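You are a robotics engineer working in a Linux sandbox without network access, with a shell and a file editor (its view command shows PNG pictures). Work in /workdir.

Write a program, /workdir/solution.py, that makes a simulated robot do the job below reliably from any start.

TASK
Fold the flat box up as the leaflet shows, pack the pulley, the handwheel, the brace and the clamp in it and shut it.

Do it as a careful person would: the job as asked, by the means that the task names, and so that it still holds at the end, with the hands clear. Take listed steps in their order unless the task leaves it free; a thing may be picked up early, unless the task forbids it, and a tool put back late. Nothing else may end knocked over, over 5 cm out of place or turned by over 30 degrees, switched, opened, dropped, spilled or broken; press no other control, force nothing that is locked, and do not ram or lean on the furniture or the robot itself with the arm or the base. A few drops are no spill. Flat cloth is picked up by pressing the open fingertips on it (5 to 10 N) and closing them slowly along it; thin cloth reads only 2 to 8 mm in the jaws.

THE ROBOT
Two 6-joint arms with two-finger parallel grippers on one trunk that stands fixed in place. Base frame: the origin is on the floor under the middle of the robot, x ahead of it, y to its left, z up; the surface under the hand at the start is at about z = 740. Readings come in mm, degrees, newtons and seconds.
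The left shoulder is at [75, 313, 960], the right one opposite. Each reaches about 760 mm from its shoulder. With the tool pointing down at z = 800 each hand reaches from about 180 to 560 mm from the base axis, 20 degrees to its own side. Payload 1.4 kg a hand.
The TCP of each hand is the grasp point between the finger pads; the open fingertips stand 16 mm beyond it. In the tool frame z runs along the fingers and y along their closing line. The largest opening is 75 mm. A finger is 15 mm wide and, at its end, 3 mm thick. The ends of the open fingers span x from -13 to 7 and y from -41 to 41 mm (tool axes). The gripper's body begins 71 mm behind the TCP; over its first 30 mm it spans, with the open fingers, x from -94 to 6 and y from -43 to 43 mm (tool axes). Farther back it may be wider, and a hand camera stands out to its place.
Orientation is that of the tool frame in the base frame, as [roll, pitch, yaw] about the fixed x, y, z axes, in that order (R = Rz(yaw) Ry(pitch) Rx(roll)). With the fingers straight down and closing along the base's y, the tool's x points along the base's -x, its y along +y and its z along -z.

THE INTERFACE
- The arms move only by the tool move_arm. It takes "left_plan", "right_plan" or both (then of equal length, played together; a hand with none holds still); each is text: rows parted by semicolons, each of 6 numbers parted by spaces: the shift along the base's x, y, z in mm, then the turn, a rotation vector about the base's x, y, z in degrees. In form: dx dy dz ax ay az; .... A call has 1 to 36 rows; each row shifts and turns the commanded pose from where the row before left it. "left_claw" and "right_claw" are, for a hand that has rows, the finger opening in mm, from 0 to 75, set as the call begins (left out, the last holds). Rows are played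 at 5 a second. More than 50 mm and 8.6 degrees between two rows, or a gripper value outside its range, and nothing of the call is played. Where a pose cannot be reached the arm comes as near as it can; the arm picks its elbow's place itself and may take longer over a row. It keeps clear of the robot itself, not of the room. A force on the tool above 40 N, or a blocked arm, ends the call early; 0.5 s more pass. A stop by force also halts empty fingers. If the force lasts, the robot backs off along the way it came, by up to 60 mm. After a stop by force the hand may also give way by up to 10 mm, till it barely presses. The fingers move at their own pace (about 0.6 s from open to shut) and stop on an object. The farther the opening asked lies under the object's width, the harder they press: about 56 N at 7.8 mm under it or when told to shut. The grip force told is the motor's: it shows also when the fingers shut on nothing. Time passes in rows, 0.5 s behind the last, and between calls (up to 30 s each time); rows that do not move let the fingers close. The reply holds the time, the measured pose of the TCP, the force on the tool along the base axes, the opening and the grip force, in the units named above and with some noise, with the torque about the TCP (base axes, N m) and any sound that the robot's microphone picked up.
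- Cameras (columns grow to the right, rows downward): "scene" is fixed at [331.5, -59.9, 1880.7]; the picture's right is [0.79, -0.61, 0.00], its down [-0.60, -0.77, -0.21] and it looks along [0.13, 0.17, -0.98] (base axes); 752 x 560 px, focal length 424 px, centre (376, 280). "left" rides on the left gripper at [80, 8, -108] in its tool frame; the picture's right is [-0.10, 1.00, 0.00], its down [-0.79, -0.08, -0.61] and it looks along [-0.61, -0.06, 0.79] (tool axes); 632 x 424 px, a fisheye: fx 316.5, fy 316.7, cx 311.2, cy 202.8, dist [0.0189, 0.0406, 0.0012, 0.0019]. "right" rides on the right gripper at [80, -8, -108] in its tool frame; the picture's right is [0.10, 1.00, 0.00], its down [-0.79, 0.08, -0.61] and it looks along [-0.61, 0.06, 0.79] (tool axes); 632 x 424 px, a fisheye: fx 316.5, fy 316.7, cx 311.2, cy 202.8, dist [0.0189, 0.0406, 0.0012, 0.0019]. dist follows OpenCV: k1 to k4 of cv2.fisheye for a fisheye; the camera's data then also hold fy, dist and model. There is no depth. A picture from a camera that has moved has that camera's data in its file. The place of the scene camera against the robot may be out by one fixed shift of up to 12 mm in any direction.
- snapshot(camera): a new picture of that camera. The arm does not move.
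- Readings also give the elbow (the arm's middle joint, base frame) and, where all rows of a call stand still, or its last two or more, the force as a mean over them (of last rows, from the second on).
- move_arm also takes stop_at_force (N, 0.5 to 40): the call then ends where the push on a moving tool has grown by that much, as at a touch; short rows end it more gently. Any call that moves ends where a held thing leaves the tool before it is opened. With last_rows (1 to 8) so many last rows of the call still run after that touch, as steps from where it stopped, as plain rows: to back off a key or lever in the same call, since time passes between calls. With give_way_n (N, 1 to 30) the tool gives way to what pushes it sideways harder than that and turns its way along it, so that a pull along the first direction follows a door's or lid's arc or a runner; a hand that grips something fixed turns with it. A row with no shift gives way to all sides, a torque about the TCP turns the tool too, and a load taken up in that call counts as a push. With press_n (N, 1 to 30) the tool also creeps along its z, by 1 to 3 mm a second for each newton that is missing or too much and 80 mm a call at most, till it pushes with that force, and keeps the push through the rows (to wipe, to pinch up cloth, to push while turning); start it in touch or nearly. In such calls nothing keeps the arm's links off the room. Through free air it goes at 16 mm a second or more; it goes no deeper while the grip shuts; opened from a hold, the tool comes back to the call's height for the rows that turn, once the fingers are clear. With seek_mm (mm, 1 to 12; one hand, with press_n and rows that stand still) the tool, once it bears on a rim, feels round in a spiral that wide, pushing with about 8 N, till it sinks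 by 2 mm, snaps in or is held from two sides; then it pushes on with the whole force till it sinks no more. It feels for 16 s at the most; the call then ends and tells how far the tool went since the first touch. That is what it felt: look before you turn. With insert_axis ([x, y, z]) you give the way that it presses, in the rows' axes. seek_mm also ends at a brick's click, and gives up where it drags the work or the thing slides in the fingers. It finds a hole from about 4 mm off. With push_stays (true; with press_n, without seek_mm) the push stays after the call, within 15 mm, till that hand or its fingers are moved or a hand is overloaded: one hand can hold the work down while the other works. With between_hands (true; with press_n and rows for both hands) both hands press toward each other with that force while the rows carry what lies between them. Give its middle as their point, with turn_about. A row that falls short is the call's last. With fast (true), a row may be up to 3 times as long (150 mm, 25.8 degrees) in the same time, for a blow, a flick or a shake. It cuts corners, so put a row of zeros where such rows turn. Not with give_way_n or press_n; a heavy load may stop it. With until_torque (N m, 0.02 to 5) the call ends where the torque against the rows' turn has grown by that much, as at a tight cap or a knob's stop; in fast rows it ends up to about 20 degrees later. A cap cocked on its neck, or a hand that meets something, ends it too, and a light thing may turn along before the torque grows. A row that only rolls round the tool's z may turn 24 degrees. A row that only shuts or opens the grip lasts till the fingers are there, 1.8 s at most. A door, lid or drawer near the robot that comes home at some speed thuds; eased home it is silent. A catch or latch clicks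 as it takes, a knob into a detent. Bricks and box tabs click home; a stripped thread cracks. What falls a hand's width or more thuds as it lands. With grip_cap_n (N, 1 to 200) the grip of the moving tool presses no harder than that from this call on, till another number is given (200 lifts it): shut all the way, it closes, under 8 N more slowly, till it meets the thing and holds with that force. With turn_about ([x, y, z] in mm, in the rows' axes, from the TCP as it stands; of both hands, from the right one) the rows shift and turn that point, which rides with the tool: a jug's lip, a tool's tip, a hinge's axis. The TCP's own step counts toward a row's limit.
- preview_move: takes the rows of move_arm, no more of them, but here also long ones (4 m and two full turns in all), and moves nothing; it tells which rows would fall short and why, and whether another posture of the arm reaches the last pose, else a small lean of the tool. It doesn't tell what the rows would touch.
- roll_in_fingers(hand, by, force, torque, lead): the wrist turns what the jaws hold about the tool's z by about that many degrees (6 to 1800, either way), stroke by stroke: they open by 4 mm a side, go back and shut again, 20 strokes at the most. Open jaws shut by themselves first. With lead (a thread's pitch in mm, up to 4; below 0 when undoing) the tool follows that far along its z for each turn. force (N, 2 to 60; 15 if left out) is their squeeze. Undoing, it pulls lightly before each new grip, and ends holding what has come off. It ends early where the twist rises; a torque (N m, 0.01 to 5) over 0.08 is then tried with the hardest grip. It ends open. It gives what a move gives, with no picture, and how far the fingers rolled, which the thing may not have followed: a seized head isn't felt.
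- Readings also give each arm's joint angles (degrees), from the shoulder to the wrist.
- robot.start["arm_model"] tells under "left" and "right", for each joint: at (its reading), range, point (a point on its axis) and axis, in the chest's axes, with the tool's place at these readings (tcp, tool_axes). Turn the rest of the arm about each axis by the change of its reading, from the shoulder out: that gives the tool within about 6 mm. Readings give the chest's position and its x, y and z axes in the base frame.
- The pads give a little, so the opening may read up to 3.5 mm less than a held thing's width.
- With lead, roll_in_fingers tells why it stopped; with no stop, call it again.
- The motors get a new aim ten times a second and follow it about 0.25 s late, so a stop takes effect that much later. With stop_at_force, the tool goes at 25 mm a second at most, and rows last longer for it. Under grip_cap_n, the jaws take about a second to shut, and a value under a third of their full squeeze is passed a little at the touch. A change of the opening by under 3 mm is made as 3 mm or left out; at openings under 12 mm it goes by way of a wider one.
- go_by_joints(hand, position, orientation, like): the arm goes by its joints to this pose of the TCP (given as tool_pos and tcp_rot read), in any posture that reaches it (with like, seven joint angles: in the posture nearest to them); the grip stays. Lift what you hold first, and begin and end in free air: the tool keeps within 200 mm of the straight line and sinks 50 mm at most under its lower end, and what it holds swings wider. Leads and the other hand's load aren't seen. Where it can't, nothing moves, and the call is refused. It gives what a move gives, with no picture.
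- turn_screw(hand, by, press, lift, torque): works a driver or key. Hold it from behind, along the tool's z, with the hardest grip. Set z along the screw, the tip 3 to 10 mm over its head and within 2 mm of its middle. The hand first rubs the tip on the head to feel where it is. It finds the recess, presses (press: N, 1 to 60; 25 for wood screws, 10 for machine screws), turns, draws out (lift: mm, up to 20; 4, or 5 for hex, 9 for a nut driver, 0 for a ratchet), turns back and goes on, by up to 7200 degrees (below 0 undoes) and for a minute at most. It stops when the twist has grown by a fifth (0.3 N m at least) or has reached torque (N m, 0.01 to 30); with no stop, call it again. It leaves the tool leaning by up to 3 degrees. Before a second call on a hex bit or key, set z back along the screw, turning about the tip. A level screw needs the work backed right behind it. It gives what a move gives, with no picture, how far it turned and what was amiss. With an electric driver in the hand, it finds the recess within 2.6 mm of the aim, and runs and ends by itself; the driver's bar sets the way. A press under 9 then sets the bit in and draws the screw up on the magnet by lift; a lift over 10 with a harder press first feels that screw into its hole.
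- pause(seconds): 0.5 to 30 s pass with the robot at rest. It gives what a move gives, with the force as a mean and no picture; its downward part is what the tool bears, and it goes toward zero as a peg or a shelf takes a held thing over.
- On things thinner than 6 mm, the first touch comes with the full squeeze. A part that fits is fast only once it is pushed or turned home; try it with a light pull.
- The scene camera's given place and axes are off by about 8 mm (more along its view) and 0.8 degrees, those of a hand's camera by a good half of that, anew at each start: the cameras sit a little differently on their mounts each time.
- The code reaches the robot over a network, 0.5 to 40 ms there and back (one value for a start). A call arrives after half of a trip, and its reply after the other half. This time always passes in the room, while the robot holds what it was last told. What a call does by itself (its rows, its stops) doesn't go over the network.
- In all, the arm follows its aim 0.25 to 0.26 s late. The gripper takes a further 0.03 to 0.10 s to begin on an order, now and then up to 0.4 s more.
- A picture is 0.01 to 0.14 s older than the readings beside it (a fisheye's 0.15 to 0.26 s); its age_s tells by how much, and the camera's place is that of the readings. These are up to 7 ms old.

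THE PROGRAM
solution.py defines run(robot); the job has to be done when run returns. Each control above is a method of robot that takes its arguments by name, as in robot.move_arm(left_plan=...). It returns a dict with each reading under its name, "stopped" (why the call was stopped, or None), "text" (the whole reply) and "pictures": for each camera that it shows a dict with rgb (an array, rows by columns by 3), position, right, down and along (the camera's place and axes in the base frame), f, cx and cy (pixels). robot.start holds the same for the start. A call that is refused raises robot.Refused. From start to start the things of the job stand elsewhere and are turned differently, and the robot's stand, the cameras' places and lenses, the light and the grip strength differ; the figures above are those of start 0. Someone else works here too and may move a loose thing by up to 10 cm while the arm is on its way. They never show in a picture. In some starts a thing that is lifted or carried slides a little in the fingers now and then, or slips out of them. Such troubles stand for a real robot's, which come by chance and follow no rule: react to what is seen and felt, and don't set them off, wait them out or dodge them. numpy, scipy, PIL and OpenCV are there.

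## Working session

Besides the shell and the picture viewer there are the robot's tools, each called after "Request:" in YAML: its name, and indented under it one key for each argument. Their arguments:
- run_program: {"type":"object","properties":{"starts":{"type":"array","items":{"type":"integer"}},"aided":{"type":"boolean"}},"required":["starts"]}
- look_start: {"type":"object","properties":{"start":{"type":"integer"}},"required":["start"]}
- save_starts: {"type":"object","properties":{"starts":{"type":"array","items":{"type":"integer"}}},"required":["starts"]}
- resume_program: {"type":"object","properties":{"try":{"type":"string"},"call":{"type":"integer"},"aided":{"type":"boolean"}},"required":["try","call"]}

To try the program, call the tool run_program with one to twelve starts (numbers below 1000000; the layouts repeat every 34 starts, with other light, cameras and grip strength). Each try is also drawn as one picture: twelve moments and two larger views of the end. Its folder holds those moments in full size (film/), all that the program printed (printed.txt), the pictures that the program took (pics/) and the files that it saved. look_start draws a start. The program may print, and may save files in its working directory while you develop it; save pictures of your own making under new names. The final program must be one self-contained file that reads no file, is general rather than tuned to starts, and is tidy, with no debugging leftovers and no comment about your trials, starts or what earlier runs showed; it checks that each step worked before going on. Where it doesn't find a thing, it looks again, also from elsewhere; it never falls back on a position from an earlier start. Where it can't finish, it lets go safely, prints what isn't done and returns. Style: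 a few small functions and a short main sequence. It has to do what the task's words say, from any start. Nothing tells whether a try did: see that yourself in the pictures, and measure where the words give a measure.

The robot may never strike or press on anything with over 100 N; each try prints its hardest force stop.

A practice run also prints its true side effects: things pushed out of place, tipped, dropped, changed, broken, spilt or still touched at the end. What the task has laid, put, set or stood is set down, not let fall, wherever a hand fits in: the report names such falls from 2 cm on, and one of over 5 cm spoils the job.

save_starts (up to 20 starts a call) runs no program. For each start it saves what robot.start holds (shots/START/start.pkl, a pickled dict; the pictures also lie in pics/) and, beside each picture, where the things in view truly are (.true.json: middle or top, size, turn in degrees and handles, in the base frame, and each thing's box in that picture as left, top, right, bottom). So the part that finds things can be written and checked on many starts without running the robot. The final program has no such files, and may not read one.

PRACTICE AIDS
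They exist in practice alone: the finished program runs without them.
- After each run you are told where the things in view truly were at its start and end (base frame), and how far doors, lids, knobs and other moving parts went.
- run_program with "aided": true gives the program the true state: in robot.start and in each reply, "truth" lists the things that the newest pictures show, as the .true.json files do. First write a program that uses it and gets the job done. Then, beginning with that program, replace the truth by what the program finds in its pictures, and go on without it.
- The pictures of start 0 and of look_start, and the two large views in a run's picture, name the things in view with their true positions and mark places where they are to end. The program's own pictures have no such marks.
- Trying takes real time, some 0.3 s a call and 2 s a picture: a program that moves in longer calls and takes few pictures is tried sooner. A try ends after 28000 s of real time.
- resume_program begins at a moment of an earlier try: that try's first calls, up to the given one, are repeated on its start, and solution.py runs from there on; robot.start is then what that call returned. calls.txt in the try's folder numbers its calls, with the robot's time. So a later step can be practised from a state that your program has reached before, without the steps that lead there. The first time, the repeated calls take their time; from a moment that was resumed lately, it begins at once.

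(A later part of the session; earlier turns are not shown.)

```bash
cd /workdir; cat src/h_walls.py src/i_lid.py
```

```text
# ---------------------------------------------------------------- ears and the double front wall

FRONT = Plane((0, 0), (0, 1), -1, 0)  # the left hand's plane, its camera toward the robot


def fold_ear(job, name):
    """Takes an ear by its faces and swings it inward about its upright hinge, far enough for it to stay."""
    side, point, (_, half), _ = PANELS[name]
    end, (top, rest) = np.sign(point[0]), (154, 94) if half > 0 else (146, 85)

    def swing(lean, early, heading):
        T = rot(-end * Y, job.box.fold[side] - 88)

        def at(angle, z=29):
            reach = z * Z + 42 * half * rot(Z, end * half * angle) @ Y
            return Touch([96.5 * end, 81 * half, 1.5] + T @ reach,
                         T @ rot(Z, end * half * max(angle, early)) @ rot(end * X, lean) @ upright(heading))
        return at
    options = sorted(product((0, 10, -10, 20, -20), (0, 15, 30), (90, -90)), key=lambda o: abs(o[0]) / 20 + o[1] / 30)
    lean, early, heading = job.choose('right', options, lambda *o: [swing(*o)(0, 75), *map(swing(*o), range(0, 153, 38))], 4)
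    at, start = swing(lean, early, heading), max(job.box.fold[name], 0)
    job.home('right')
    held = pin(job, *((-60 * end, -165) if half < 0 else (0, -100)), 12, 50)
    job.approach('right', at(start, 75).by(5 * end * X), 60)
    job.move('right', [at(start).by(5 * end * X), at(start)], step=14)
    job.move('right', [at(max(start, early))], 0, hold=3)
    gripped = 1 < job.width('right') < 5
    if gripped:
        job.move('right', [at(angle) for angle in np.linspace(max(start, early), top, 17)[1:]], hold=1)
        trace(job, name, 'top', job.robot.changes(), job.robot.place())  # dev
        job.wait(10)
        gripped, start = 1 < job.width('right') < 5, rest
        job.move('right', [at(angle) for angle in np.linspace(top, rest, 8)[1:]])
    job.move('right', [at(start), at(start), at(start, 85)], 30, step=15)
    unpin(job, held)
    need(gripped, f'the {name} is not in the fingers')
    job.belief.expect({name: rest - 2}, 4)
    job.belief.loosen(ANGLES[FOLDS.index(side)], 2)
    job.belief.loosen(PLACE, [3, 3, 1])


def hold_wall(job):
    """Takes the near side wall by its faces with the right hand; gives the touch."""
    def held(lean, flip):
        return [Plane((96.5, 50), (1, 0), flip, lean)(x, z, 0) for x, z in ((12, 80), (12, 18), (0, 18))]
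    above, beside, touch = held(*job.choose('right', product((-30, -20, -10), (1, -1)), held))
    job.approach('right', above, 60)
    job.move('right', [beside, touch], step=14)
    job.move('right', [touch], 0, hold=3)
    need(1 < job.width('right') < 5, 'the side wall is not in the fingers')
    return touch


def let_wall_go(job, touch):
    job.move('right', [touch])
    job.move('right', [touch, touch, touch.by(80 * Z)], 40, step=14)
    job.home('right')


def carry(job, goal):
    """Slides the box to a pose by its near side wall."""
    for _ in range(3):
        miss = goal - job.belief.x[PLACE]
        if abs(miss[0]) < 12 and abs(miss[1]) < 15 and abs(wrap(miss[2])) < 6:
            return
        touch = hold_wall(job)
        way = []
        for _ in range(6):
            job.belief.x[PLACE] += np.r_[miss[:2], wrap(miss[2])] / 6
            way.append(job.command('right', touch.by(2 * Z)))
        job.play({'right': way}, 12, 4, 1)
        let_wall_go(job, touch)
        job.belief.loosen(PLACE, [5, 5, 3])
        job.hover('right', job.view('right', (0, 40), range(0, 360, 45)), 75)
        job.look('right')


def raise_front(job):
    """Lifts the box a little, slips the left fingers under the front panel and sweeps it upright."""
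    def sweep(t):
        c, s = np.cos(t), np.sin(t)
        return FRONT(-84 - 44 * c - 5 * s, 0.5 + 44 * s - 3 * c, 55 - 5 * t, 0, (7 * s, 4 * c))
    for _ in range(3):
        if job.box.fold['front'] > 35:
            return
        wall = hold_wall(job)
        job.approach('left', FRONT(-210, 70, 50), 0)
        job.move('left', [FRONT(-205, 29, 50)], step=14, other=[wall.by(35 * Z)])
        job.move('left', [FRONT(-205, 5, 55), FRONT(-160, 5, 55)], step=12)
        job.move('right', [wall, wall.pushing(0, -3, -16)], step=12)
        job.move('left', [FRONT(-130, 8, 55, 0, (3, 1)), *map(sweep, np.radians(range(15, 91, 15)))], hold=1)
        trace(job, 'sweep', job.robot.changes(), job.robot.place())  # dev
        job.wait(10)
        job.move('left', [FRONT(-110, 42, 50), FRONT(-180, 45, 50), FRONT(-210, 70, 50)], step=12)
        let_wall_go(job, wall)
        job.hover('left', job.view('left', (0, -90), (0, 180, 30, 150)))
        job.belief.loosen(PLACE, [4, 4, 1.5])
        job.belief.loosen(ANGLES[[FOLDS.index('rim'), FOLDS.index('inner')]], 3)
        job.look('left', {'front': range(0, 95, 5)})
        job.home('left')
    need(job.box.fold['front'] > 35, 'the front wall does not stay up')


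def on_inner(wall, angle, along, pitch, width, push, inward=0):
    """The touch of the inner finger on the inner wall, along from the top of the front wall, at these angles of both."""
    wall, angle = np.radians([wall, angle])
    normal = np.array([np.sin(angle), np.cos(angle)])
    y, z = [-84 - 48.5 * np.cos(wall) - along * np.cos(angle), 3 + 48.5 * np.sin(wall) + along * np.sin(angle)] - 3 * normal
    return FRONT(y, z, pitch, width / 2, push * normal + [inward, 0])


ROLL = [[(65, 70, 36, 48, 30, 1)],
        [(70, 75, 36, 46, 46, 1)] * 2,
        [(72, 77, 36, 45, 62, 1)] * 2,
        [(90, 95, 42, 45, 62, 4), (90, 120, 41, 42, 62, 6), (88, 145, 39, 38, 62, 6)],
        [(82, 160, 38, 34, 62, 6), (78, 177, 37, 28, 52, 6)],
        [(78, 200, 36, 18, 42, 7, 2)],
        [(80, 225, 35, 10, 33, 7, 5)]]


def seat_tabs(job, heard):
    """Squeezes the inner wall against the outer one, and strokes it down with less and less squeeze till its tabs click."""
    def fine(what):  # dev
        F = job.robot.folds(); trace(job, what, job.width('left'), job.grip('left'), job.clicks, [F[k] for k in ('front', 'rim', 'inner')], round(sum(F[k] for k in ('front', 'rim', 'inner')), 1))  # dev
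    job.move('left', [FRONT(-52, 10, 0, 18)], 36, step=8)
    job.move('left', [FRONT(-60, 10, 0, 13), FRONT(-66, 12, -4, 10), FRONT(-76, 17, -8, 5)], 0, step=8, hold=3)
    fine('pinch')  # dev
    if 6 < job.width('left') < 14:
        job.move('left', [FRONT(-76, 22, 0, 5)], 0, cap=14, hold=3)
        fine('ease')  # dev
        for squeeze, z in ((14, 18), (10, 15), (7, 12), (4, 9)):
            if job.clicks == heard:
                job.move('left', [FRONT(-76, z, 0, 5, (0, -squeeze))], 0, cap=squeeze, step=2, hold=3)
                fine('stroke')  # dev
    job.move('left', [FRONT(-61, 12, 0, 20)], 40, hold=3)
    fine('open')  # dev


def press_rim(job):
    """Presses on the top of the double wall with the back of a finger."""
    touch = FRONT(-38, 36, 48)
    job.move('left', [touch.by(45 * Z)], 0)
    job.move('left', [touch, touch.pushing(0, 0, -20)], step=8, hold=2)
    trace(job, 'rim', job.push('left'), job.clicks, job.robot.changes(), job.robot.place())  # dev
    job.move('left', [touch, touch.by(45 * Z)])


def roll_front(job):
    """Rolls the inner wall over the ears and down into the box, and presses it till its tabs click."""
    wall, angle, heard = hold_wall(job), job.box.fold['front'], job.clicks
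    first = on_inner(angle, angle, 36, 50, 30, 0)
    job.approach('left', first.by([0, -45, 5]), 30)
    job.move('left', [first.by([0, -30, -6]), first])
    for stage in ROLL:
        job.move('left', [on_inner(*place) for place in stage], stage[-1][4], step=8)
        trace(job, 'roll', job.robot.changes(), job.robot.place())  # dev
    job.move('left', [FRONT(-66, 21, 3, 11, (2, -4))], 22, step=8)
    for _ in range(3):
        seat_tabs(job, heard)
        if job.clicks > heard:
            break
    job.move('left', [FRONT(-61, 80, 0, 20)], step=20)
    press_rim(job)
    let_wall_go(job, wall)
    need(job.clicks > heard, 'the tabs of the front wall have not clicked')
    job.belief.expect({'front': 90, 'rim': 90, 'inner': 90, 'near front ear': 90, 'far front ear': 90, 'near side': 89, 'far side': 89}, 1.5)
    job.hover('left', job.view('left', (0, -60), (0, 180, 30, 150)))
    job.belief.loosen(PLACE, [4, 4, 1.5])
    job.look('left')


# ---------------------------------------------------------------- back wall and lid

def lid_point(back, lid, along):
    """y and z of the point of the lid that lies along from its hinge, with back wall and lid at these angles."""
    a, b = np.radians([back, back + lid])
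    return np.array([84 + 48 * np.cos(a) + along * np.cos(b), 1.5 + 48 * np.sin(a) + along * np.sin(b)])


def lid_plane(job, touches):
    """The plane in which the right hand best reaches some touches on the lid."""
    options = [((0, 0), (0, 1), flip, lean) for lean in (0, 10, -10, 20, -20) for flip in (-1, 1)]
    return Plane(*job.choose('right', options, lambda *option: touches(Plane(*option))))


def pin_floor(job):
    """Presses the middle of the floor down with the left hand's shut fingers."""
    touch = FRONT(3, 3, 35).by(4 * X)
    job.approach('left', touch.by([0, -40, 72]), 0)
    job.move('left', [touch.by([0, -8, 25]), touch, touch.pushing(0, 0, -12)])
    need(job.push('left')[2] < -5, 'the hand does not hold the box down')


LEAVE_FLOOR = [FRONT(3, 3, 35), FRONT(-8, 29, 44), FRONT(-60, 64, 54), FRONT(-135, 80, 54)]


def look_at_lid(job):
    """Looks at back wall and lid from the side."""
    job.belief.loosen(PLACE, [3, 3, 1])
    job.hover('right', job.view('right', (30, 110), (180, 150, 210), 240), 75)
    job.look('right', {'back': range(0, 95, 5), 'lid': range(-5, 100, 5)})


def stand_lid(job):
    """Takes the lid by its flap and lifts it with the back wall, so far that both stay well off the table."""
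    def on_flap(at, rise, along=19):
        slope = rise + job.box.fold['flap']
        y, z = lid_point(0.85 * rise, 0.15 * rise, 158) + along * np.array([np.cos(np.radians(slope)), np.sin(np.radians(slope))])
        return at(y, z, slope - 90)
    start = job.box.fold['back'] + 0.75 * job.box.fold['lid']
    if job.box.fold['back'] > 22:
        return
    at = lid_plane(job, lambda at: [on_flap(at, 0, 80), *(on_flap(at, rise) for rise in (0, 40, 75))])
    pin_floor(job)
    job.approach('right', on_flap(at, start, 80), 32)
    job.move('right', [on_flap(at, start)])
    job.move('right', [on_flap(at, start)], 0, hold=3)
    if 1 < job.width('right') < 5:
        job.move('right', [on_flap(at, rise) for rise in np.linspace(start, 75, 12)], step=14, hold=1)
        trace(job, 'lid up', job.robot.changes(), job.robot.place())  # dev
        job.wait(10)
        start = 42
        job.move('right', [on_flap(at, rise) for rise in np.linspace(75, start, 6)], step=14)
        job.belief.expect({'back': 36, 'lid': 3}, 5)
    job.move('right', [on_flap(at, start)] * 2 + [on_flap(at, start, 90)], 40, step=14)
    job.move('left', LEAVE_FLOOR, step=14)
    look_at_lid(job)
    job.home('right')
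    need(job.box.fold['back'] > 22, 'the back wall does not stay up')


def behind_lid(at, back, lid, along, pitch=50, force=(0, 0)):
    """The touch of the upper of the open fingers on the lid's outside."""
    slope = np.radians(back + lid)
    y, z = lid_point(back, lid, along) + 4 * np.array([np.sin(slope), -np.cos(slope)])
    return at(y, z - 1, -pitch, -37.5, force)


def bracing(at, push):
    """The touch with the lower finger high on the back wall, where the upper one keeps the lid two thirds down."""
    return at(87, 40, -37, 37.5, (-push, -1))


def on_corner(lid, flap, push=0):
    """The touch of the half open left fingers astride the lid's front edge, one tip on the lid and one on the flap."""
    c, s = np.cos(np.radians(90 + lid + flap)), np.sin(np.radians(90 + lid + flap))
    y, z = lid_point(90, lid, 158) + [25 * c + 1.5 * s, 25 * s - 1.5 * c]
    pitch = np.degrees(np.arcsin(25 / 32 * np.sin(np.radians(flap)))) + lid - 90
    return FRONT(y, z, max(pitch, 8), -16, (push, -1))


def on_lid(lid, pitch, push):
    """The touch of the farther of the half open left fingers on the lid."""
    y, z = lid_point(90, lid, 131)
    return FRONT(y, z + 1, pitch, 16, (0, -push))


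def lower_lid(job):
    """Pushes the back wall upright and the lid well down while the left fingers stop the box; gives the right hand's plane."""
    back, lid = job.box.fold['back'], job.box.fold['lid']
    stages = [(back, lid, 135, 50), (50, 5, 120, 50), (60, 10, 105, 50), (75, 12, 90, 50), (85, 15, 80, 50),
              (90, 22, 75, 50), (90, 35, 72, 46), (90, 48, 69, 41)]

    def way(at):
        return [behind_lid(at, max(a, back), max(b, lid), along, pitch) for a, b, along, pitch in stages] + [bracing(at, 0)]
    at = lid_plane(job, lambda at: [way(at)[0].by([0, 60, 10]), *way(at)[::2]])
    stop = FRONT(-86, 36, 50)
    job.approach('left', stop.by([0, -45, 40]), 0)
    job.move('left', [stop.by(-12 * Y), stop])
    job.hover('right', way(at)[0].by([0, 70, 0]), 75)
    job.move('right', way(at), step=8, hold=1)
    trace(job, 'low', job.robot.changes(), job.robot.place())  # dev
    job.move('left', [stop.by(-50 * Y)])
    job.belief.expect({'back': 88, 'lid': 58, 'near back ear': 90, 'far back ear': 90}, 4)
    job.belief.loosen(PLACE, [2, 5, 1.5])
    job.belief.loosen(ANGLES[FOLDS.index('flap')], 5)
    return at


def shut(job):
    """Lowers the lid, bends its flap inward with a left finger, tucks it in and presses the lid home."""
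    at = lower_lid(job)
    job.hover('left', FRONT(-135, 135, 35), 32)
    job.look('left')
    job.move('right', [bracing(at, 1)], hold=1)
    trace(job, 'brace', job.robot.changes(), job.robot.place())  # dev
    flap = job.box.fold['flap']
    job.move('left', [on_corner(50, flap).by([0, -35, 10]), *(on_corner(lid, flap) for lid in (50, 57, 64, 70))], step=8, hold=1)
    trace(job, 'take', job.robot.changes(), job.robot.place())  # dev
    for flap, push in ((78, 2), (100, 5), (120, 7)):
        job.move('left', [on_corner(70, flap, push)], step=5, hold=1, other=[bracing(at, push)])
        trace(job, 'die', job.robot.changes(), job.robot.place())  # dev
    job.move('left', [on_corner(75, 115, 7), on_corner(79.5, 108, 5)], step=4, hold=1)
    need(job.push('left')[2] > -12, 'the flap does not go in')
    trace(job, 'tuck', job.robot.changes(), job.robot.place())  # dev
    job.move('left', [on_lid(80, 25, 2), on_lid(80, 10, 2), on_lid(81, -5, 2)], step=6, hold=1)
    trace(job, 'out', job.robot.changes(), job.robot.place())  # dev
    job.move('left', [on_lid(91, -8, 6)], step=4, hold=1)
    trace(job, 'home', job.robot.changes(), job.robot.place())  # dev
    job.wait(10)
    job.move('right', [bracing(at, 0).by(shift) for shift in ([0, 8, 5], [0, 50, 70])], step=12)
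    job.move('left', [on_lid(88, -8, 0), on_lid(88, 0, 0).by([0, -30, 60])], step=8)
    job.belief.expect({'back': 88, 'lid': 92, 'flap': 88, 'near wing': 90, 'far wing': 90}, 3)
    job.home('left')
    look_at_lid(job)
    job.home('right')
    need(job.box.fold['back'] > 80 and job.box.fold['lid'] > 82, 'the lid does not stay shut')
```

```bash
cd /workdir; cat src/j_pack.py src/k_main.py; cat dev/tail.py dev/all.py dev/mk.sh dev/f6.py dev/f7.py; cat dev/w1.py
```

```text
# ---------------------------------------------------------------- packing

# a part seen from above, as a test on points x + iy around its middle
SHAPES = {
    'pulley': lambda z: abs(z) < 21,
    'handwheel': lambda z: abs(z) < 19.5 + 2.5 * np.cos(6 * np.angle(z)),
    'brace': lambda z: (np.maximum(abs(z.real), abs(z.imag)) < 20) & (z.real + z.imag < 7),
    'clamp': lambda z: (abs(z) < 13) | (abs(z.real) < 23) & (abs(z.imag) < 3.5),
    'on edge': lambda z: (abs(z.real) < 21) & (abs(z.imag) < 10),
}
# where a part may be taken: the point between the fingers, their closing direction, its tolerance, the width
GRIPS = {
    'pulley': [((0, 0, 0), angle, 7, 42) for angle in range(0, 180, 15)],
    'handwheel': [((0, 0, 0), angle, 12, 40) for angle in (30, 90, 150)],
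    'brace': [((0, -15, 0), 0, 10, 40), ((-15, 0, 0), 90, 10, 40)],
    'clamp': [((0, 0, 0), 90, 30, 26), ((0, 0, 0), 0, 4, 46)],
    'on edge': [((0, 0, 0), 90, 20, 18)],
}
BEDS = {'pulley': (-42, 29), 'handwheel': (42, 29), 'brace': (44, -25), 'clamp': (-42, -25)}


class Sighting(NamedTuple):
    score: float
    shape: str
    middle: tuple
    turn: float


def sighting(job, part):
    """What the left hand's camera shows of a part near where it was last seen."""
    pic, near, grid = job.picture('left'), job.parts[part], np.arange(-80, 81.0)
    z, colour = grid[:, None] + 1j * grid, coloured_like(pic, part)
    layers = [np.dstack([near[0] + z.real, near[1] + z.imag, np.full(z.shape, TABLE + h)]) for h in (5, 21)]
    seen = np.minimum(*(pic.read(colour, job.belief.project(pic, layer)) for layer in layers))

    def match(name, turn):
        shape = SHAPES[name](z[50:-50, 50:-50] * np.exp(-1j * np.radians(turn))).astype(np.float32)
        _, score, _, (j, i) = cv2.minMaxLoc(cv2.matchTemplate(seen, 2 * shape - 1, cv2.TM_CCORR))
        return Sighting(score / shape.sum() - 0.15 * (name != part), name, (near[0] + i - 50, near[1] + j - 50), turn)
    best = max(match(name, turn) for name in (part, 'on edge') for turn in range(0, 360, 3))
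    trace(job, part, np.round(best.score, 2), best.shape, np.round(best.middle), best.turn, job.robot.T.get(part, {}).get('centre'))  # dev
    if best.score < 0.3:
        return None
    job.parts[part] = best.middle
    return best


def find_part(job, part):
    """Looks at a part where it was last seen; if it is not there, seeks it from above and from other places."""
    for place in (None, 'scene', (300, 250), (300, 0), (420, 150), (420, -50)):
        if place:
            if place == 'scene':
                job.home('left')
            else:
                job.fly('left', (np.array([*place, 980.0]), upright(0)), 75, 220)
            spots = spots_of(job.belief, job.picture('scene' if place == 'scene' else 'left'), part)
            if not spots:
                continue
            job.parts[part] = min(spots, key=lambda spot: np.linalg.norm(spot - job.parts[part]))
        spot = job.spot(job.parts[part])[:2]
        job.hover('left', job.view('left', spot, job.heading('left', spot) + np.array([0, -30, 30])), 75)
        seen = sighting(job, part)
        if seen:
            return seen
    raise Failed(f'the {part} is not to be seen')


def plan_grip(job, part, seen):
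    """The touches that take a part and set it level on its bed in the box, and its width between the fingers."""
    here, turn = job.spot(seen.middle), seen.turn - job.box.yaw
    others = np.array([job.spot(place) for name, place in job.parts.items() if name != part])

    def touches(point, angle, width, tilt, heading):
        lies, laid, R = rot(Z, turn), rot(Z, heading - angle), upright(angle) @ rot(Y, -tilt)
        return [Touch(here + lies @ point + (8 + tilt / 12) * Z, lies @ R),
                Touch([*BEDS[part], 9 + tilt / 12] + laid @ point / 2, laid @ R)]
    options = []
    for (point, along, tolerance, width), off, flip in product(GRIPS[seen.shape], (0, 0.5, -0.5, 1, -1), (90, -90)):
        angle = along + off * tolerance + flip
        twist = abs(wrap(turn + angle - job.heading('left', here[:2])))
        fingers = [here + rot(Z, turn) @ (point + rot(Z, angle) @ Y * k * (width / 2 + 12)) for k in (1, -1)]
        crowded = sum(np.maximum(34 - np.linalg.norm(others - finger, axis=1), 0).sum() for finger in fingers)
        cost = 15 * abs(off) + twist / 5 + 100 / tolerance + 10 * crowded
        options += [(cost + 1.5 * tilt + heading / 2, (point, angle, width, tilt, heading))
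                    for tilt, heading in product((0, 10, 20, 30, 40), (90, 110)) if twist < 115]
    best = job.choose('left', [option for _, option in sorted(options)],
                      lambda *option: [touch.by(z * Z) for touch in touches(*option) for z in (0, 65)], 5)
    return *touches(*best), best[2]


def packed(job, part):
    x, y, _ = job.spot(job.parts[part])
    return abs(x) < 80 and -62 < y < 68


def pack(job, part):
    """Takes a part from wherever it lies and sets it down in the box."""
    seen = find_part(job, part)
    if packed(job, part):
        return
    for _ in range(4):
        before = seen.middle
        job.hover('left', plan_grip(job, part, seen)[0].by(55 * Z), 75, 75)
        seen = sighting(job, part)
        need(seen, f'the {part} has gone')
        if np.hypot(*np.subtract(seen.middle, before)) < 8:
            break
    take, lay, width = plan_grip(job, part, seen)
    job.move('left', [take.by(55 * Z), take.by(20 * Z), take], width + 22, step=12, hold=1)
    job.move('left', [take], 0, hold=3)
    if abs(job.width('left') - width) > 8:
        job.move('left', [take, take, take.by(55 * Z)], 75)
        raise Failed(f'the {part} is not in the fingers')
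    job.move('left', [take.by(55 * Z)], step=12)
    job.hover('left', lay.by(60 * Z), height=80)
    need(job.width('left') > 10, f'the {part} has slipped out of the fingers')
    job.parts[part] = job.box(*BEDS[part], 0)[:2]
    job.move('left', [lay.by(15 * Z), lay], hold=1)
    trace(job, 'laid', job.width('left'), job.push('left'), job.robot.T.get(part))  # dev
    job.move('left', [lay], job.width('left') + 12, hold=3)
    job.move('left', [lay.by(75 * Z)], step=15)
    job.move('left', [lay.by(75 * Z)], 75, hold=2)
    need(sighting(job, part) and packed(job, part), f'the {part} is not in the box')


# ---------------------------------------------------------------- the job

# places for the box at which both arms reach what they work on
NEAR = (335, -200, 60)
FAR = (410, -200, 160, tuple((x, -235) for x in (-40, 0, 40, 90)))
LEFT = (360, -80, 100)
STEPS = [(None, survey), (NEAR, calibrate_left),
         *((NEAR, crease, name) for name in ('far side', 'far wing')),
         *((FAR, crease, name) for name in ('near side', 'near wing', 'flap')),
         *((FAR, fold_ear, f'{end} {half} ear') for half in ('front', 'back') for end in ('far', 'near')),
         (FAR, raise_front), (LEFT, roll_front), (LEFT, stand_lid),
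         *((LEFT, pack, part) for part in PARTS), (LEFT, shut)]


def bring(job, place):
    """Brings the box to a place unless it is there."""
    if place not in job.places:
        job.places[place] = free_place(job, *place)
    miss = job.places[place] - job.belief.x[PLACE]
    if abs(miss[0]) > 18 or abs(miss[1]) > 30 or abs(wrap(miss[2])) > 8:
        job.home('left')
        (carry if job.box.fold['near side'] > 65 else slide)(job, job.places[place])


def withdraw(job):
    """Lets go of what the hands hold or press, and takes them clear of the box."""
    for hand in ('right', 'left'):
        p, R = job.reading(hand)
        if p[2] < TABLE + 150:
            grip = {hand + '_claw': min(job.width(hand) + 20, 75), 'grip_cap_n': 200}
            job.play({hand: [(p, R)] * 3 + [(p - 45 * R[:, 2] + 25 * Z, R)]}, 12, 8, 0, **grip)
    for hand in SIDE:
        job.home(hand, 240)


def attempt(job, place, step, *what):
    """Does a step; after a mishap it clears the hands, finds the box anew and tries again."""
    trouble = None
    for _ in range(4):
        try:
            if trouble:
                withdraw(job)
                find_box(job)
            if place:
                bring(job, place)
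            return step(job, *what)
        except (Failed, job.robot.Refused) as mishap:
            trouble = mishap
            print(f'{title(step, *what)}: {trouble}')
            trace(job, 'MISHAP', title(step, *what), trouble, job.robot.changes(), job.robot.place())  # dev
    raise Failed(trouble)


def title(step, *what):
    return ' '.join([step.__name__.replace('_', ' '), *what])


def run(robot):
    job, todo = Job(robot), list(STEPS)
    try:
        while todo:
            attempt(job, *todo[0])
            todo.pop(0)
    except Failed:
        print('Not done:', ', '.join(title(*step[1:]) for step in todo))
    try:
        withdraw(job)
    except (Failed, robot.Refused) as trouble:
        print('The hands are not clear:', trouble)


# ================= development harness
import pickle, time
np.set_printoptions(precision=1, suppress=True, linewidth=200)
_LOG = open('log.txt', 'w'); _V = open('moves.txt', 'w')
TRUE = {'front': 'front wall', 'rim': 'wall top', 'inner': 'inner wall', 'back': 'back wall', 'lid': 'lid', 'flap': 'lid flap', 'near side': 'right side', 'far side': 'left side',
        'near wing': 'right lid wing', 'far wing': 'left lid wing', 'near front ear': 'right front ear', 'far front ear': 'left front ear', 'near back ear': 'right back ear', 'far back ear': 'left back ear'}
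class Spy:
    def __init__(s, robot): s.r = robot; s.start = robot.start; s.n = 0; s.T = {}; s.shown = {}; s.log = []; s.take(robot.start); s.Refused = robot.Refused
    def take(s, rep):
        new = {t['name']: t for t in rep.get('truth', [])}; s.T.update(new); s.t = rep.get('time_s', getattr(s, 't', 0))
        if 'flat box' in new: s.new = new
    def __getattr__(s, name):
        if name.startswith('_') or name == 'new': raise AttributeError(name)
        def call(**k):
            rep = getattr(s.r, name)(**k); s.n += 1; s.take(rep); return rep
        return call
    def folds(s): return {k: s.T['flat box ' + v]['now'] for k, v in TRUE.items() if 'flat box ' + v in s.T}
    def place(s):
        if not hasattr(s, 'new'): return np.zeros(3)
        b = s.new['flat box']; c = complex(*b['centre'][:2]); M = {'right side': 96.5, 'left side': -96.5, 'front wall': -84j, 'back wall': 84j}
        P = np.array([(v, complex(*s.new['flat box ' + n]['pivot'][:2])) for n, v in M.items() if 'flat box ' + n in s.new] + [(0, c)])
        if len(P) < 4: return np.array([c.real, c.imag, b['yaw']])
        m = P.mean(0); e = np.sum((P[:, 1] - m[1]) * np.conj(P[:, 0] - m[0])); e /= abs(e); c = m[1] - e * m[0]
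        return np.array([c.real, c.imag, np.degrees(np.angle(e))])
    def changes(s):
        ch = {k: round(v) for k, v in s.folds().items() if abs(v - s.shown.get(k, 0)) > 1.5}; s.shown.update(ch); return ch or ''
def trace(job, *a):
    for f in (_LOG, _V): print(job.robot.n, *a, file=f, flush=True)
def trace_move(job, ways):
    import sys
    f = sys._getframe(2)
    while f.f_code.co_name in ('move', 'fly', 'hover', 'home', 'play', 'approach'): f = f.f_back
    extra = [l.strip()[:110] for l in job.now['text'].split('\n') if 'reach' in l or 'heard' in l]; ch = job.robot.changes()
    for h in ways:
        q, qa = ik(h, *job.reading(h))[0], ik(h, *job.aim[h])[0]
        job.robot.log.append((job.robot.n, f.f_code.co_name, h, q, qa, job.now[h + '_contact_force'], job.tip(h)))
        print(job.robot.n, f.f_code.co_name, h[0], job.tip(h).round().astype(int), 'F', job.push(h).round().astype(int), 'w', job.width(h), 'g', round(job.grip(h)), (job.now['stopped'] or '')[:70], extra or '', ch, file=_V, flush=True)
    if job.now['stopped'] or any('reach' in e for e in extra): print(job.robot.n, f.f_code.co_name, 'STOP', (job.now['stopped'] or '')[:70], extra or '', file=_LOG, flush=True)
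def trace_look(job, what):
    e = job.belief.x[:3] - job.robot.place(); e[2] = wrap(e[2]); F = job.robot.folds()
    print(job.robot.n, 'look', what, job.belief.x[:3], 'err', e, {k: (round(v), round(F[k])) for k, v in job.box.fold.items() if k in F and abs(v - F[k]) > 3} or '', file=_V, flush=True)
def checkpoint(job, name):
    spy = job.robot
    pickle.dump(({k: v for k, v in job.__dict__.items() if k not in ('robot', 'now', 'belief')}, {k: v for k, v in job.now.items() if k != 'pictures'}, {k: v for k, v in job.belief.__dict__.items() if k != 'made'}, spy.n, spy.T, spy.shown), open('cp_%s.pkl' % name.replace(' ', '_'), 'wb'))
    pickle.dump(spy.log, open('log.pkl', 'wb'))
    trace(job, '== %s t=%.0f' % (name, spy.t), spy.place(), {k: round(v) for k, v in spy.folds().items() if abs(v) > 3})
def begin(robot, run=None, name=None):
    spy = Spy(robot)
    if run is None: return Job(spy)
    job = Job.__new__(Job); d, now, b, spy.n, T, spy.shown = pickle.load(open('/workdir/runs/%s/cp_%s.pkl' % (run, name.replace(' ', '_')), 'rb'))
    job.__dict__.update(d); job.robot, job.now, job.belief = spy, now, Belief(); job.belief.__dict__.update(b); spy.T = {**T, **spy.T}
    return job
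def trace_choice(job, hand, best):
    import sys
    name = sys._getframe(2).f_code.co_name
    if name not in ('view', 'press_and_carry') or best[0] < 5: print(job.robot.n, 'choose', name, hand[0], [np.round(v).astype(int).tolist() for v in best[1]], round(best[0]), file=_V, flush=True)
def guarded(job, *steps):
    try:
        for name, step in steps: step(); checkpoint(job, name)
    except Failed as e: trace(job, 'FAILED', e); checkpoint(job, 'failed')
def go(job, after=None, until=None):
    names = [title(*s[1:]) for s in STEPS]; todo = STEPS[names.index(after) + 1 if after else 0:names.index(until) + 1 if until else None]
    job.__dict__.setdefault('places', {})
    try:
        for s in todo: attempt(job, *s); checkpoint(job, title(*s[1:]))
        trace(job, 'ALL DONE')
    except Failed as e: trace(job, 'FAILED', e); checkpoint(job, 'failed')
    except Exception:
        import traceback; trace(job, 'CRASH', traceback.format_exc())
    withdraw(job)
def run(robot):
    go(begin(robot))
cd /workdir; cat src/*.py dev/tail.py "$@" > solution.py; python3 -m py_compile solution.py
def run(robot):
    job = begin(robot, '091_start0', 'clamp')
    guarded(job, ('shut', lambda: shut(job)))
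def run(robot):
    job = begin(robot)
    job.fly('right', (np.array([380, -130, 960.0]), rot(X, 52) @ upright(90) @ rot(Y, 0)), 75)
    for yaw, w in ((0, 4), (90, 4)):
        job.fly('left', (np.array([380, 90, 900.0]), upright(yaw)), w)
        pic = job.picture('right'); im = np.ascontiguousarray(cv2.resize(pic.data['rgb'][..., ::-1], None, fx=3, fy=3, interpolation=cv2.INTER_CUBIC))
        p, R = job.reading('left')
        for z in range(16, -150, -20):
            for a in range(-100, 101, 20):
                u, v = job.belief.project(pic, p + R @ ([a, 0, z] if yaw == 0 else [0, a, z]))
                cv2.circle(im, (int(3 * u + 1), int(3 * v + 1)), 2, (0, 0, 255) if a else (0, 255, 0), -1)
        cv2.imwrite('g%d.png' % yaw, im)
exec(open('/workdir/dev/off.py').read())
pts=[]
for d in np.arange(0,80,6.):
    th=np.interp(d,[0,35,55,76],[3,8,15,25]); lo=np.interp(d,[0,50,60,80],[-5,-55,-80,-90])
    for x in np.linspace(lo,6,6):
        for s in (1,-1): pts.append((x,s*(1+th),16-d))
for z in (-66,-80,-95):
    for x in np.linspace(-94,6,5):
        for y in (-42,0,42): pts.append((x,y,z))
for z in np.arange(-100,-200,-20):
    for a in range(0,360,45): pts.append((-44+32*np.cos(np.radians(a)),32*np.sin(np.radians(a)),z))
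for a in product((-18,18),repeat=3): pts.append(np.add((84,-8,-112),a))
G=np.array(pts)-[0,0,16]
def wing(end,al,th,phi,side,r0=26,s0=121):
    u=np.array([0,np.cos(np.radians(al)),np.sin(np.radians(al))]); n=np.cross(X,u)
    rho=end*X*np.cos(np.radians(th))+n*np.sin(np.radians(th))
    z=-u*np.cos(np.radians(phi))-rho*np.sin(np.radians(phi)); x=side*(-rho*np.cos(np.radians(phi))+u*np.sin(np.radians(phi)))
    R=np.c_[x,np.cross(z,x),z]; h=np.array([93.5*end,84,1.5])
    p=h+(48+s0)*u+r0*rho; W=p+G@R.T; S=(W-h)@u-48; N=(W-h)@n
    lid=(S<158)&(abs(W[:,0])<93)&(S>-48); fl=(S>=158)&(S<197)&(abs(W[:,0])<82)
    return p,R,(N[lid].min() if lid.any() and th>20 else 99),(N[fl].min() if fl.any() and th>20 else 99),W[:,2].min()
for yaw in (180,160):
  for end in (1,-1):
    res=[]
    for al,phi,side,cx in product((30,45,60),range(0,91,15),(1,-1),(360,)):
        B=Box(np.r_[cx,-80,yaw,np.zeros(14)]); M=[];c=[]
        for th in range(0,153,19):
            p,R,*cl=wing(end,al,th,phi,side); Rb=B.R@R; M.append(ik('right',B(*p)-16*Rb[:,2],Rb)[1]); c.append(cl)
        res.append((min(M),al,phi,side,np.round(M).astype(int).tolist(),np.min(c,0).round().astype(int).tolist()))
    print('yaw',yaw,'end',end)
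    for r in sorted(res,reverse=True)[:9]: print('  ',*r[1:])
```

```bash
cd /workdir; ls runs | tail -12; cat dev/sum.py; cat dev/off.py; cat dev/w2.py; grep -n "raise_front\|sweep\|other arm" runs/094_start*/moves.txt | cut -c1-230 | head -80
```

```text
087_start0
088_start0
089_start0
090_start0
091_start0
092_start0
093_start0
094_start1
094_start2
094_start3
094_start4
095_start0
import sys, glob, re, ast
# summary of runs: python3 dev/sum.py 094 [more]
for pat in sys.argv[1:]:
  for d in sorted(glob.glob('/workdir/runs/%s*' % pat)):
    try: L = open(d + '/log.txt').read().split('\n')
    except Exception: print(d, 'no log'); continue
    last = [l for l in L if '==' in l][-1:] or ['']
    t = re.search(r't=(\d+)', last[0]); F = re.search(r'\{.*\}', last[0])
    F = ' '.join('%s=%d' % (''.join(w[0] for w in k.split()) if ' ' in k else k, v) for k, v in ast.literal_eval(F[0]).items()) if F else ''
    print(d.split('/')[-1], 'DONE' if any('ALL DONE' in l for l in L) else 'NOT DONE', t and t[1], F)
    for i, l in enumerate(L):
        if re.search('MISHAP|FAILED|STOP', l): print('    ', l[:170])
        if 'CRASH' in l: print('\n'.join(L[i:][-5:]))
"""offline helpers: exec'd after the sources"""
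import glob, json, pickle, os, sys
os.chdir('/tmp')
for f in sorted(glob.glob('/workdir/src/*.py')): exec(open(f).read())
exec(open('/workdir/dev/tail.py').read())
os.chdir('/workdir')
_LOG = _V = sys.stdout
def shot(path):
    d = json.load(open(path[:-4] + '.json')); d['rgb'] = cv2.imread(path)[..., ::-1].copy(); return d
class Fake:
    Refused = Exception; start = {}
    def snapshot(s, camera): return {'pictures': {camera: shot(s.path)}}
def offline(run, name):
    fake = Fake(); return begin(fake, run, name), fake
def overlay(job, pic, name='view/o.jpg'):
    im = np.ascontiguousarray(pic.data['rgb'][..., ::-1]); im = cv2.resize(im, None, fx=2, fy=2)
    for u, v in job.belief.project(pic, job.box.rims()[0]): cv2.circle(im, (int(2 * u + 1), int(2 * v + 1)), 1, (0, 0, 255), -1)
    cv2.imwrite(name, im); return im
exec(open('/workdir/dev/off.py').read())
job,fake=offline('094_start1','survey')
class Got(Exception): pass
def trace_choice(job,hand,best): raise Got(best)
def margin(f,*a):
    try: f(job,*a)
    except Got as g: return g.args[0]
job.belief.x[23:]=0
for y in (-80,-140,-200,-280):
  print('y',y)
  for x in (300,330,360,390,420,450):
    job.belief.x[:17]=0; job.belief.x[:3]=x,y,180
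    r=[margin(crease,n) for n in ('far side','near side')]+[margin(pin,*CREASES[n][2],22) for n in ('far side','near side')]
    job.belief.expect({'far side':81,'near side':81},1)
    r+=[margin(fold_ear,e+' '+h+' ear') for h in ('front','back') for e in ('far','near')]+[margin(hold_wall)]
    print('  ',x,[round(m) for m,o in r], r[0][1], r[1][1], r[2][1])
runs/094_start1/moves.txt:570:469 raise_front l [   0 -210   71] F [-5  3 -2] w 0.0 g 27   
runs/094_start1/moves.txt:572:471 raise_front l [   1 -205   28] F [-2  3 -3] w 0.0 g 27   {'near side': 80}
runs/094_start1/moves.txt:573:471 raise_front r [96 51 51] F [0 0 4] w 2.2 g 52   {'near side': 80}
runs/094_start1/moves.txt:574:472 raise_front l [  -8 -161    5] F [-4  9 -8] w 0.0 g 26   {'front': 3, 'near side': 82}
runs/094_start1/moves.txt:575:473 raise_front r [99 54 15] F [ -1  -7 -23] w 2.2 g 51   {'front': 6, 'rim': 4, 'inner': 4, 'near side': 91}
runs/094_start1/moves.txt:576:474 raise_front l [ -1 -80  52] F [-3  6 -1] w 0.0 g 26   {'front': 82, 'rim': 0, 'inner': -2, 'near front ear': 89, 'far front ear': 88}
runs/094_start1/moves.txt:577:474 sweep  [ 403.6 -300.   177. ]
runs/094_start1/moves.txt:578:476 raise_front l [  -2 -210   67] F [ 5 -3  3] w 0.0 g 27   {'front': 46, 'inner': 0}
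runs/094_start1/moves.txt:582:480 raise_front l [ 112 -123  127] F [ 1 -3  0] w 0.0 g 26   
runs/094_start1/moves.txt:584:482 raise_front l [ 177 -792  188] F [-1  0  0] w 0.0 g 26   
runs/094_start3/moves.txt:547:468 raise_front l [   1 -209   71] F [-1  0 -1] w 0.0 g 42   
runs/094_start3/moves.txt:549:470 raise_front l [   0 -205   27] F [-1  1 -2] w 0.0 g 42   {'near side': 80}
runs/094_start3/moves.txt:550:470 raise_front r [97 49 51] F [2 0 2] w 2.1 g 55   {'near side': 80}
runs/094_start3/moves.txt:551:471 raise_front l [  -1 -164    2] F [ 3  7 -2] w 0.0 g 42   {'front': 2, 'back': -1, 'near side': 82}
runs/094_start3/moves.txt:552:472 raise_front r [103  54  14] F [ -1 -11 -28] w 2.1 g 55   {'front': 5, 'rim': 3, 'inner': 3, 'near side': 91}
runs/094_start3/moves.txt:553:473 raise_front l [  -1 -156    5] F [-1  1 -2] w 0.0 g 0 stopped in row 3 (left hand): the force on the tool passed its limit a  {'front': 9, 'rim': 6, 'inner': 5}
runs/094_start3/moves.txt:575:493 raise_front l [  -2 -212   71] F [-1  1 -1] w 0.0 g 42   
runs/094_start3/moves.txt:577:495 raise_front l [   0 -205   29] F [-3  1 -1] w 0.0 g 42   {'near side': 80}
runs/094_start3/moves.txt:578:495 raise_front r [97 48 52] F [1 0 2] w 2.1 g 55   {'near side': 80}
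runs/094_start3/moves.txt:579:496 raise_front l [  -2 -165    2] F [-1  7 -6] w 0.0 g 42   {'front': 2, 'near side': 82}
runs/094_start3/moves.txt:580:497 raise_front r [102  55  16] F [ -1  -7 -28] w 2.1 g 54   {'front': 6, 'near side': 91}
runs/094_start3/moves.txt:581:498 raise_front l [ -1 -84  49] F [-2  5 -1] w 0.0 g 42   {'front': 78, 'inner': 0, 'far side': 78, 'near front ear': 89, 'far front ear': 86}
runs/094_start3/moves.txt:582:498 sweep  [ 406.  -202.2  177.9]
runs/094_start3/moves.txt:583:500 raise_front l [  -1 -213   68] F [ 3 -1  1] w 0.0 g 42   {'front': 44, 'near front ear': 87, 'far front ear': 82}
runs/094_start3/moves.txt:587:504 raise_front l [ 103 -105  130] F [-1  1  1] w 0.0 g 42   
runs/094_start3/moves.txt:589:506 raise_front l [ 173 -701  185] F [0 0 0] w 0.0 g 42   
runs/094_start4/moves.txt:510:433 fold_ear r [  78 -116   32] F [-1 -1  0] w 2.0 g 51  ['right hand out of reach, approached as far as the arm can: row 8 (row 8: the arm would meet the other arm; sho'] {'near side': 84, 'near fron
runs/094_start4/moves.txt:556:471 raise_front l [  -2 -209   71] F [ 1 -1 -1] w 0.0 g 40   
runs/094_start4/moves.txt:558:473 raise_front l [  -1 -205   29] F [-3  1 -3] w 0.0 g 39   {'near side': 80}
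runs/094_start4/moves.txt:559:473 raise_front r [97 50 52] F [ 2 -1  2] w 2.0 g 51   {'near side': 80}
runs/094_start4/moves.txt:560:474 raise_front l [  -4 -164    3] F [-4  8 -5] w 0.0 g 40   {'front': 2, 'near side': 82}
runs/094_start4/moves.txt:561:475 raise_front r [102  57  15] F [ -1  -7 -27] w 2.0 g 51   {'front': 4, 'rim': 5, 'inner': 4, 'near side': 91}
runs/094_start4/moves.txt:562:476 raise_front l [ -13 -113   21] F [ 0 18  0] w 0.0 g 39   {'front': 9, 'rim': 52, 'inner': 6, 'near side': 89}
runs/094_start4/moves.txt:563:476 sweep  [ 424.  -243.4  173.2]
runs/094_start4/moves.txt:564:478 raise_front l [  -2 -208   70] F [ 3 -1  2] w 0.0 g 40   {'front': 0, 'rim': 31, 'inner': 1, 'near side': 91}
runs/094_start4/moves.txt:568:482 raise_front l [ 102 -103  131] F [ 0 -1 -1] w 0.0 g 39   
runs/094_start4/moves.txt:570:484 raise_front l [ 198 -720  192] F [-1 -1  1] w 0.0 g 39   
runs/094_start4/moves.txt:576:489 raise_front l [   1 -208   69] F [-1  0 -1] w 0.0 g 39   
runs/094_start4/moves.txt:578:491 raise_front l [   1 -204   28] F [-3  1 -2] w 0.0 g 39   {'near side': 80}
runs/094_start4/moves.txt:579:491 raise_front r [95 51 51] F [0 0 3] w 2.0 g 51   {'near side': 80}
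runs/094_start4/moves.txt:580:492 raise_front l [   2 -159    4] F [-1  0 -2] w 0.0 g 40   
runs/094_start4/moves.txt:581:493 raise_front r [96 51 15] F [  2  -2 -19] w 2.0 g 51   {'near side': 90}
runs/094_start4/moves.txt:582:494 raise_front l [ -13 -115   17] F [ 1 18  3] w 0.0 g 39   {'front': 13, 'rim': 52, 'inner': 5, 'near side': 87}
runs/094_start4/moves.txt:583:494 sweep  [ 428.4 -243.5  173. ]
runs/094_start4/moves.txt:584:496 raise_front l [   1 -207   69] F [ 6 -2  3] w 0.0 g 39   {'front': 2, 'rim': 31, 'inner': 1, 'near side': 89}
runs/094_start4/moves.txt:588:500 raise_front l [ 104 -103  131] F [ 1 -3 -1] w 0.0 g 39   
runs/094_start4/moves.txt:590:502 raise_front l [ 206 -724  188] F [1 1 0] w 0.0 g 40   
runs/094_start4/moves.txt:596:507 raise_front l [  -1 -211   71] F [ 0  0 -2] w 0.0 g 39   
runs/094_start4/moves.txt:598:509 raise_front l [  -1 -206   27] F [-5  1 -2] w 0.0 g 40   {'near side': 80}
runs/094_start4/moves.txt:599:509 raise_front r [96 50 51] F [-1  0  3] w 2.0 g 50   {'near side': 80}
runs/094_start4/moves.txt:600:510 raise_front l [  -1 -161    4] F [-2  1  0] w 0.0 g 40   
runs/094_start4/moves.txt:601:511 raise_front r [97 50 15] F [ -2  -2 -24] w 2.0 g 51   {'near side': 90}
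runs/094_start4/moves.txt:602:512 raise_front l [ -16 -118   16] F [ 2 18  6] w 0.0 g 39   {'front': 12, 'rim': 53, 'inner': 6, 'near side': 88, 'near back ear': 74}
runs/094_start4/moves.txt:603:512 sweep  [ 431.7 -243.   172.8]
runs/094_start4/moves.txt:604:514 raise_front l [  -2 -209   68] F [3 0 2] w 0.0 g 39   {'front': 2, 'rim': 31, 'inner': 1}
runs/094_start4/moves.txt:608:518 raise_front l [ 104 -106  129] F [-1  2  1] w 0.0 g 39   
runs/094_start4/moves.txt:610:520 raise_front l [ 198 -718  189] F [-1 -1  0] w 0.0 g 39   
runs/094_start4/moves.txt:628:536 raise_front l [  -1 -211   71] F [-5  0 -2] w 0.0 g 40   
runs/094_start4/moves.txt:630:538 raise_front l [  -1 -205   30] F [-1  0 -2] w 0.0 g 39   {'near side': 80}
runs/094_start4/moves.txt:631:538 raise_front r [97 51 51] F [0 1 2] w 2.0 g 51   {'near side': 80}
runs/094_start4/moves.txt:632:539 raise_front l [   0 -160    6] F [ 3 -1  1] w 0.0 g 39   
runs/094_start4/moves.txt:633:540 raise_front r [98 51 15] F [ -1   0 -22] w 2.0 g 51   {'near side': 90}
runs/094_start4/moves.txt:634:541 raise_front l [ -15 -117   18] F [ 1 19  3] w 0.0 g 39   {'front': 12, 'rim': 53, 'inner': 4, 'near side': 88}
runs/094_start4/moves.txt:635:541 sweep  [ 423.8 -209.3  175.2]
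runs/094_start4/moves.txt:636:543 raise_front l [  -1 -210   69] F [ 2 -1  1] w 0.0 g 39   {'front': 2, 'rim': 31, 'inner': 1, 'near side': 90}
runs/094_start4/moves.txt:640:547 raise_front l [  77 -135  131] F [-2  2  0] w 0.0 g 39   
runs/094_start4/moves.txt:642:549 raise_front l [ 175 -693  193] F [ 2  2 -1] w 0.0 g 39   
runs/094_start4/moves.txt:648:554 raise_front l [   0 -208   68] F [ 3 -1  0] w 0.0 g 39   
runs/094_start4/moves.txt:650:556 raise_front l [   3 -204   27] F [-4  0 -2] w 0.0 g 40   {'near side': 79}
runs/094_start4/moves.txt:651:556 raise_front r [97 51 51] F [1 0 2] w 2.0 g 51   {'near side': 79}
runs/094_start4/moves.txt:652:557 raise_front l [  -1 -182    5] F [ 2 -1  0] w 0.0 g 39 stopped in row 7 (left hand): the force on the tool passed its limit a  
runs/094_start4/moves.txt:663:567 raise_front l [   0 -210   69] F [ 1  0 -1] w 0.0 g 39   
runs/094_start4/moves.txt:665:569 raise_front l [   1 -207   29] F [-2  1 -1] w 0.0 g 40   {'near side': 79}
runs/094_start4/moves.txt:666:569 raise_front r [97 50 51] F [0 0 3] w 2.0 g 51   {'near side': 79}
runs/094_start4/moves.txt:667:570 raise_front l [   1 -161    5] F [-2  1 -1] w 0.0 g 39   
runs/094_start4/moves.txt:668:571 raise_front r [97 50 15] F [  1  -2 -21] w 2.0 g 50   {'near side': 90}
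runs/094_start4/moves.txt:669:572 raise_front l [ -13 -118   18] F [10 13  5] w 0.0 g 39   {'front': 13, 'rim': 52, 'inner': 6, 'near side': 87}
runs/094_start4/moves.txt:670:572 sweep  [ 425.8 -209.4  174.3]
runs/094_start4/moves.txt:671:574 raise_front l [   1 -211   68] F [ 2 -1  2] w 0.0 g 39   {'front': 3, 'rim': 31, 'inner': 1, 'near side': 89}
runs/094_start4/moves.txt:675:578 raise_front l [ 105 -106  131] F [-2  2  1] w 0.0 g 39   
```

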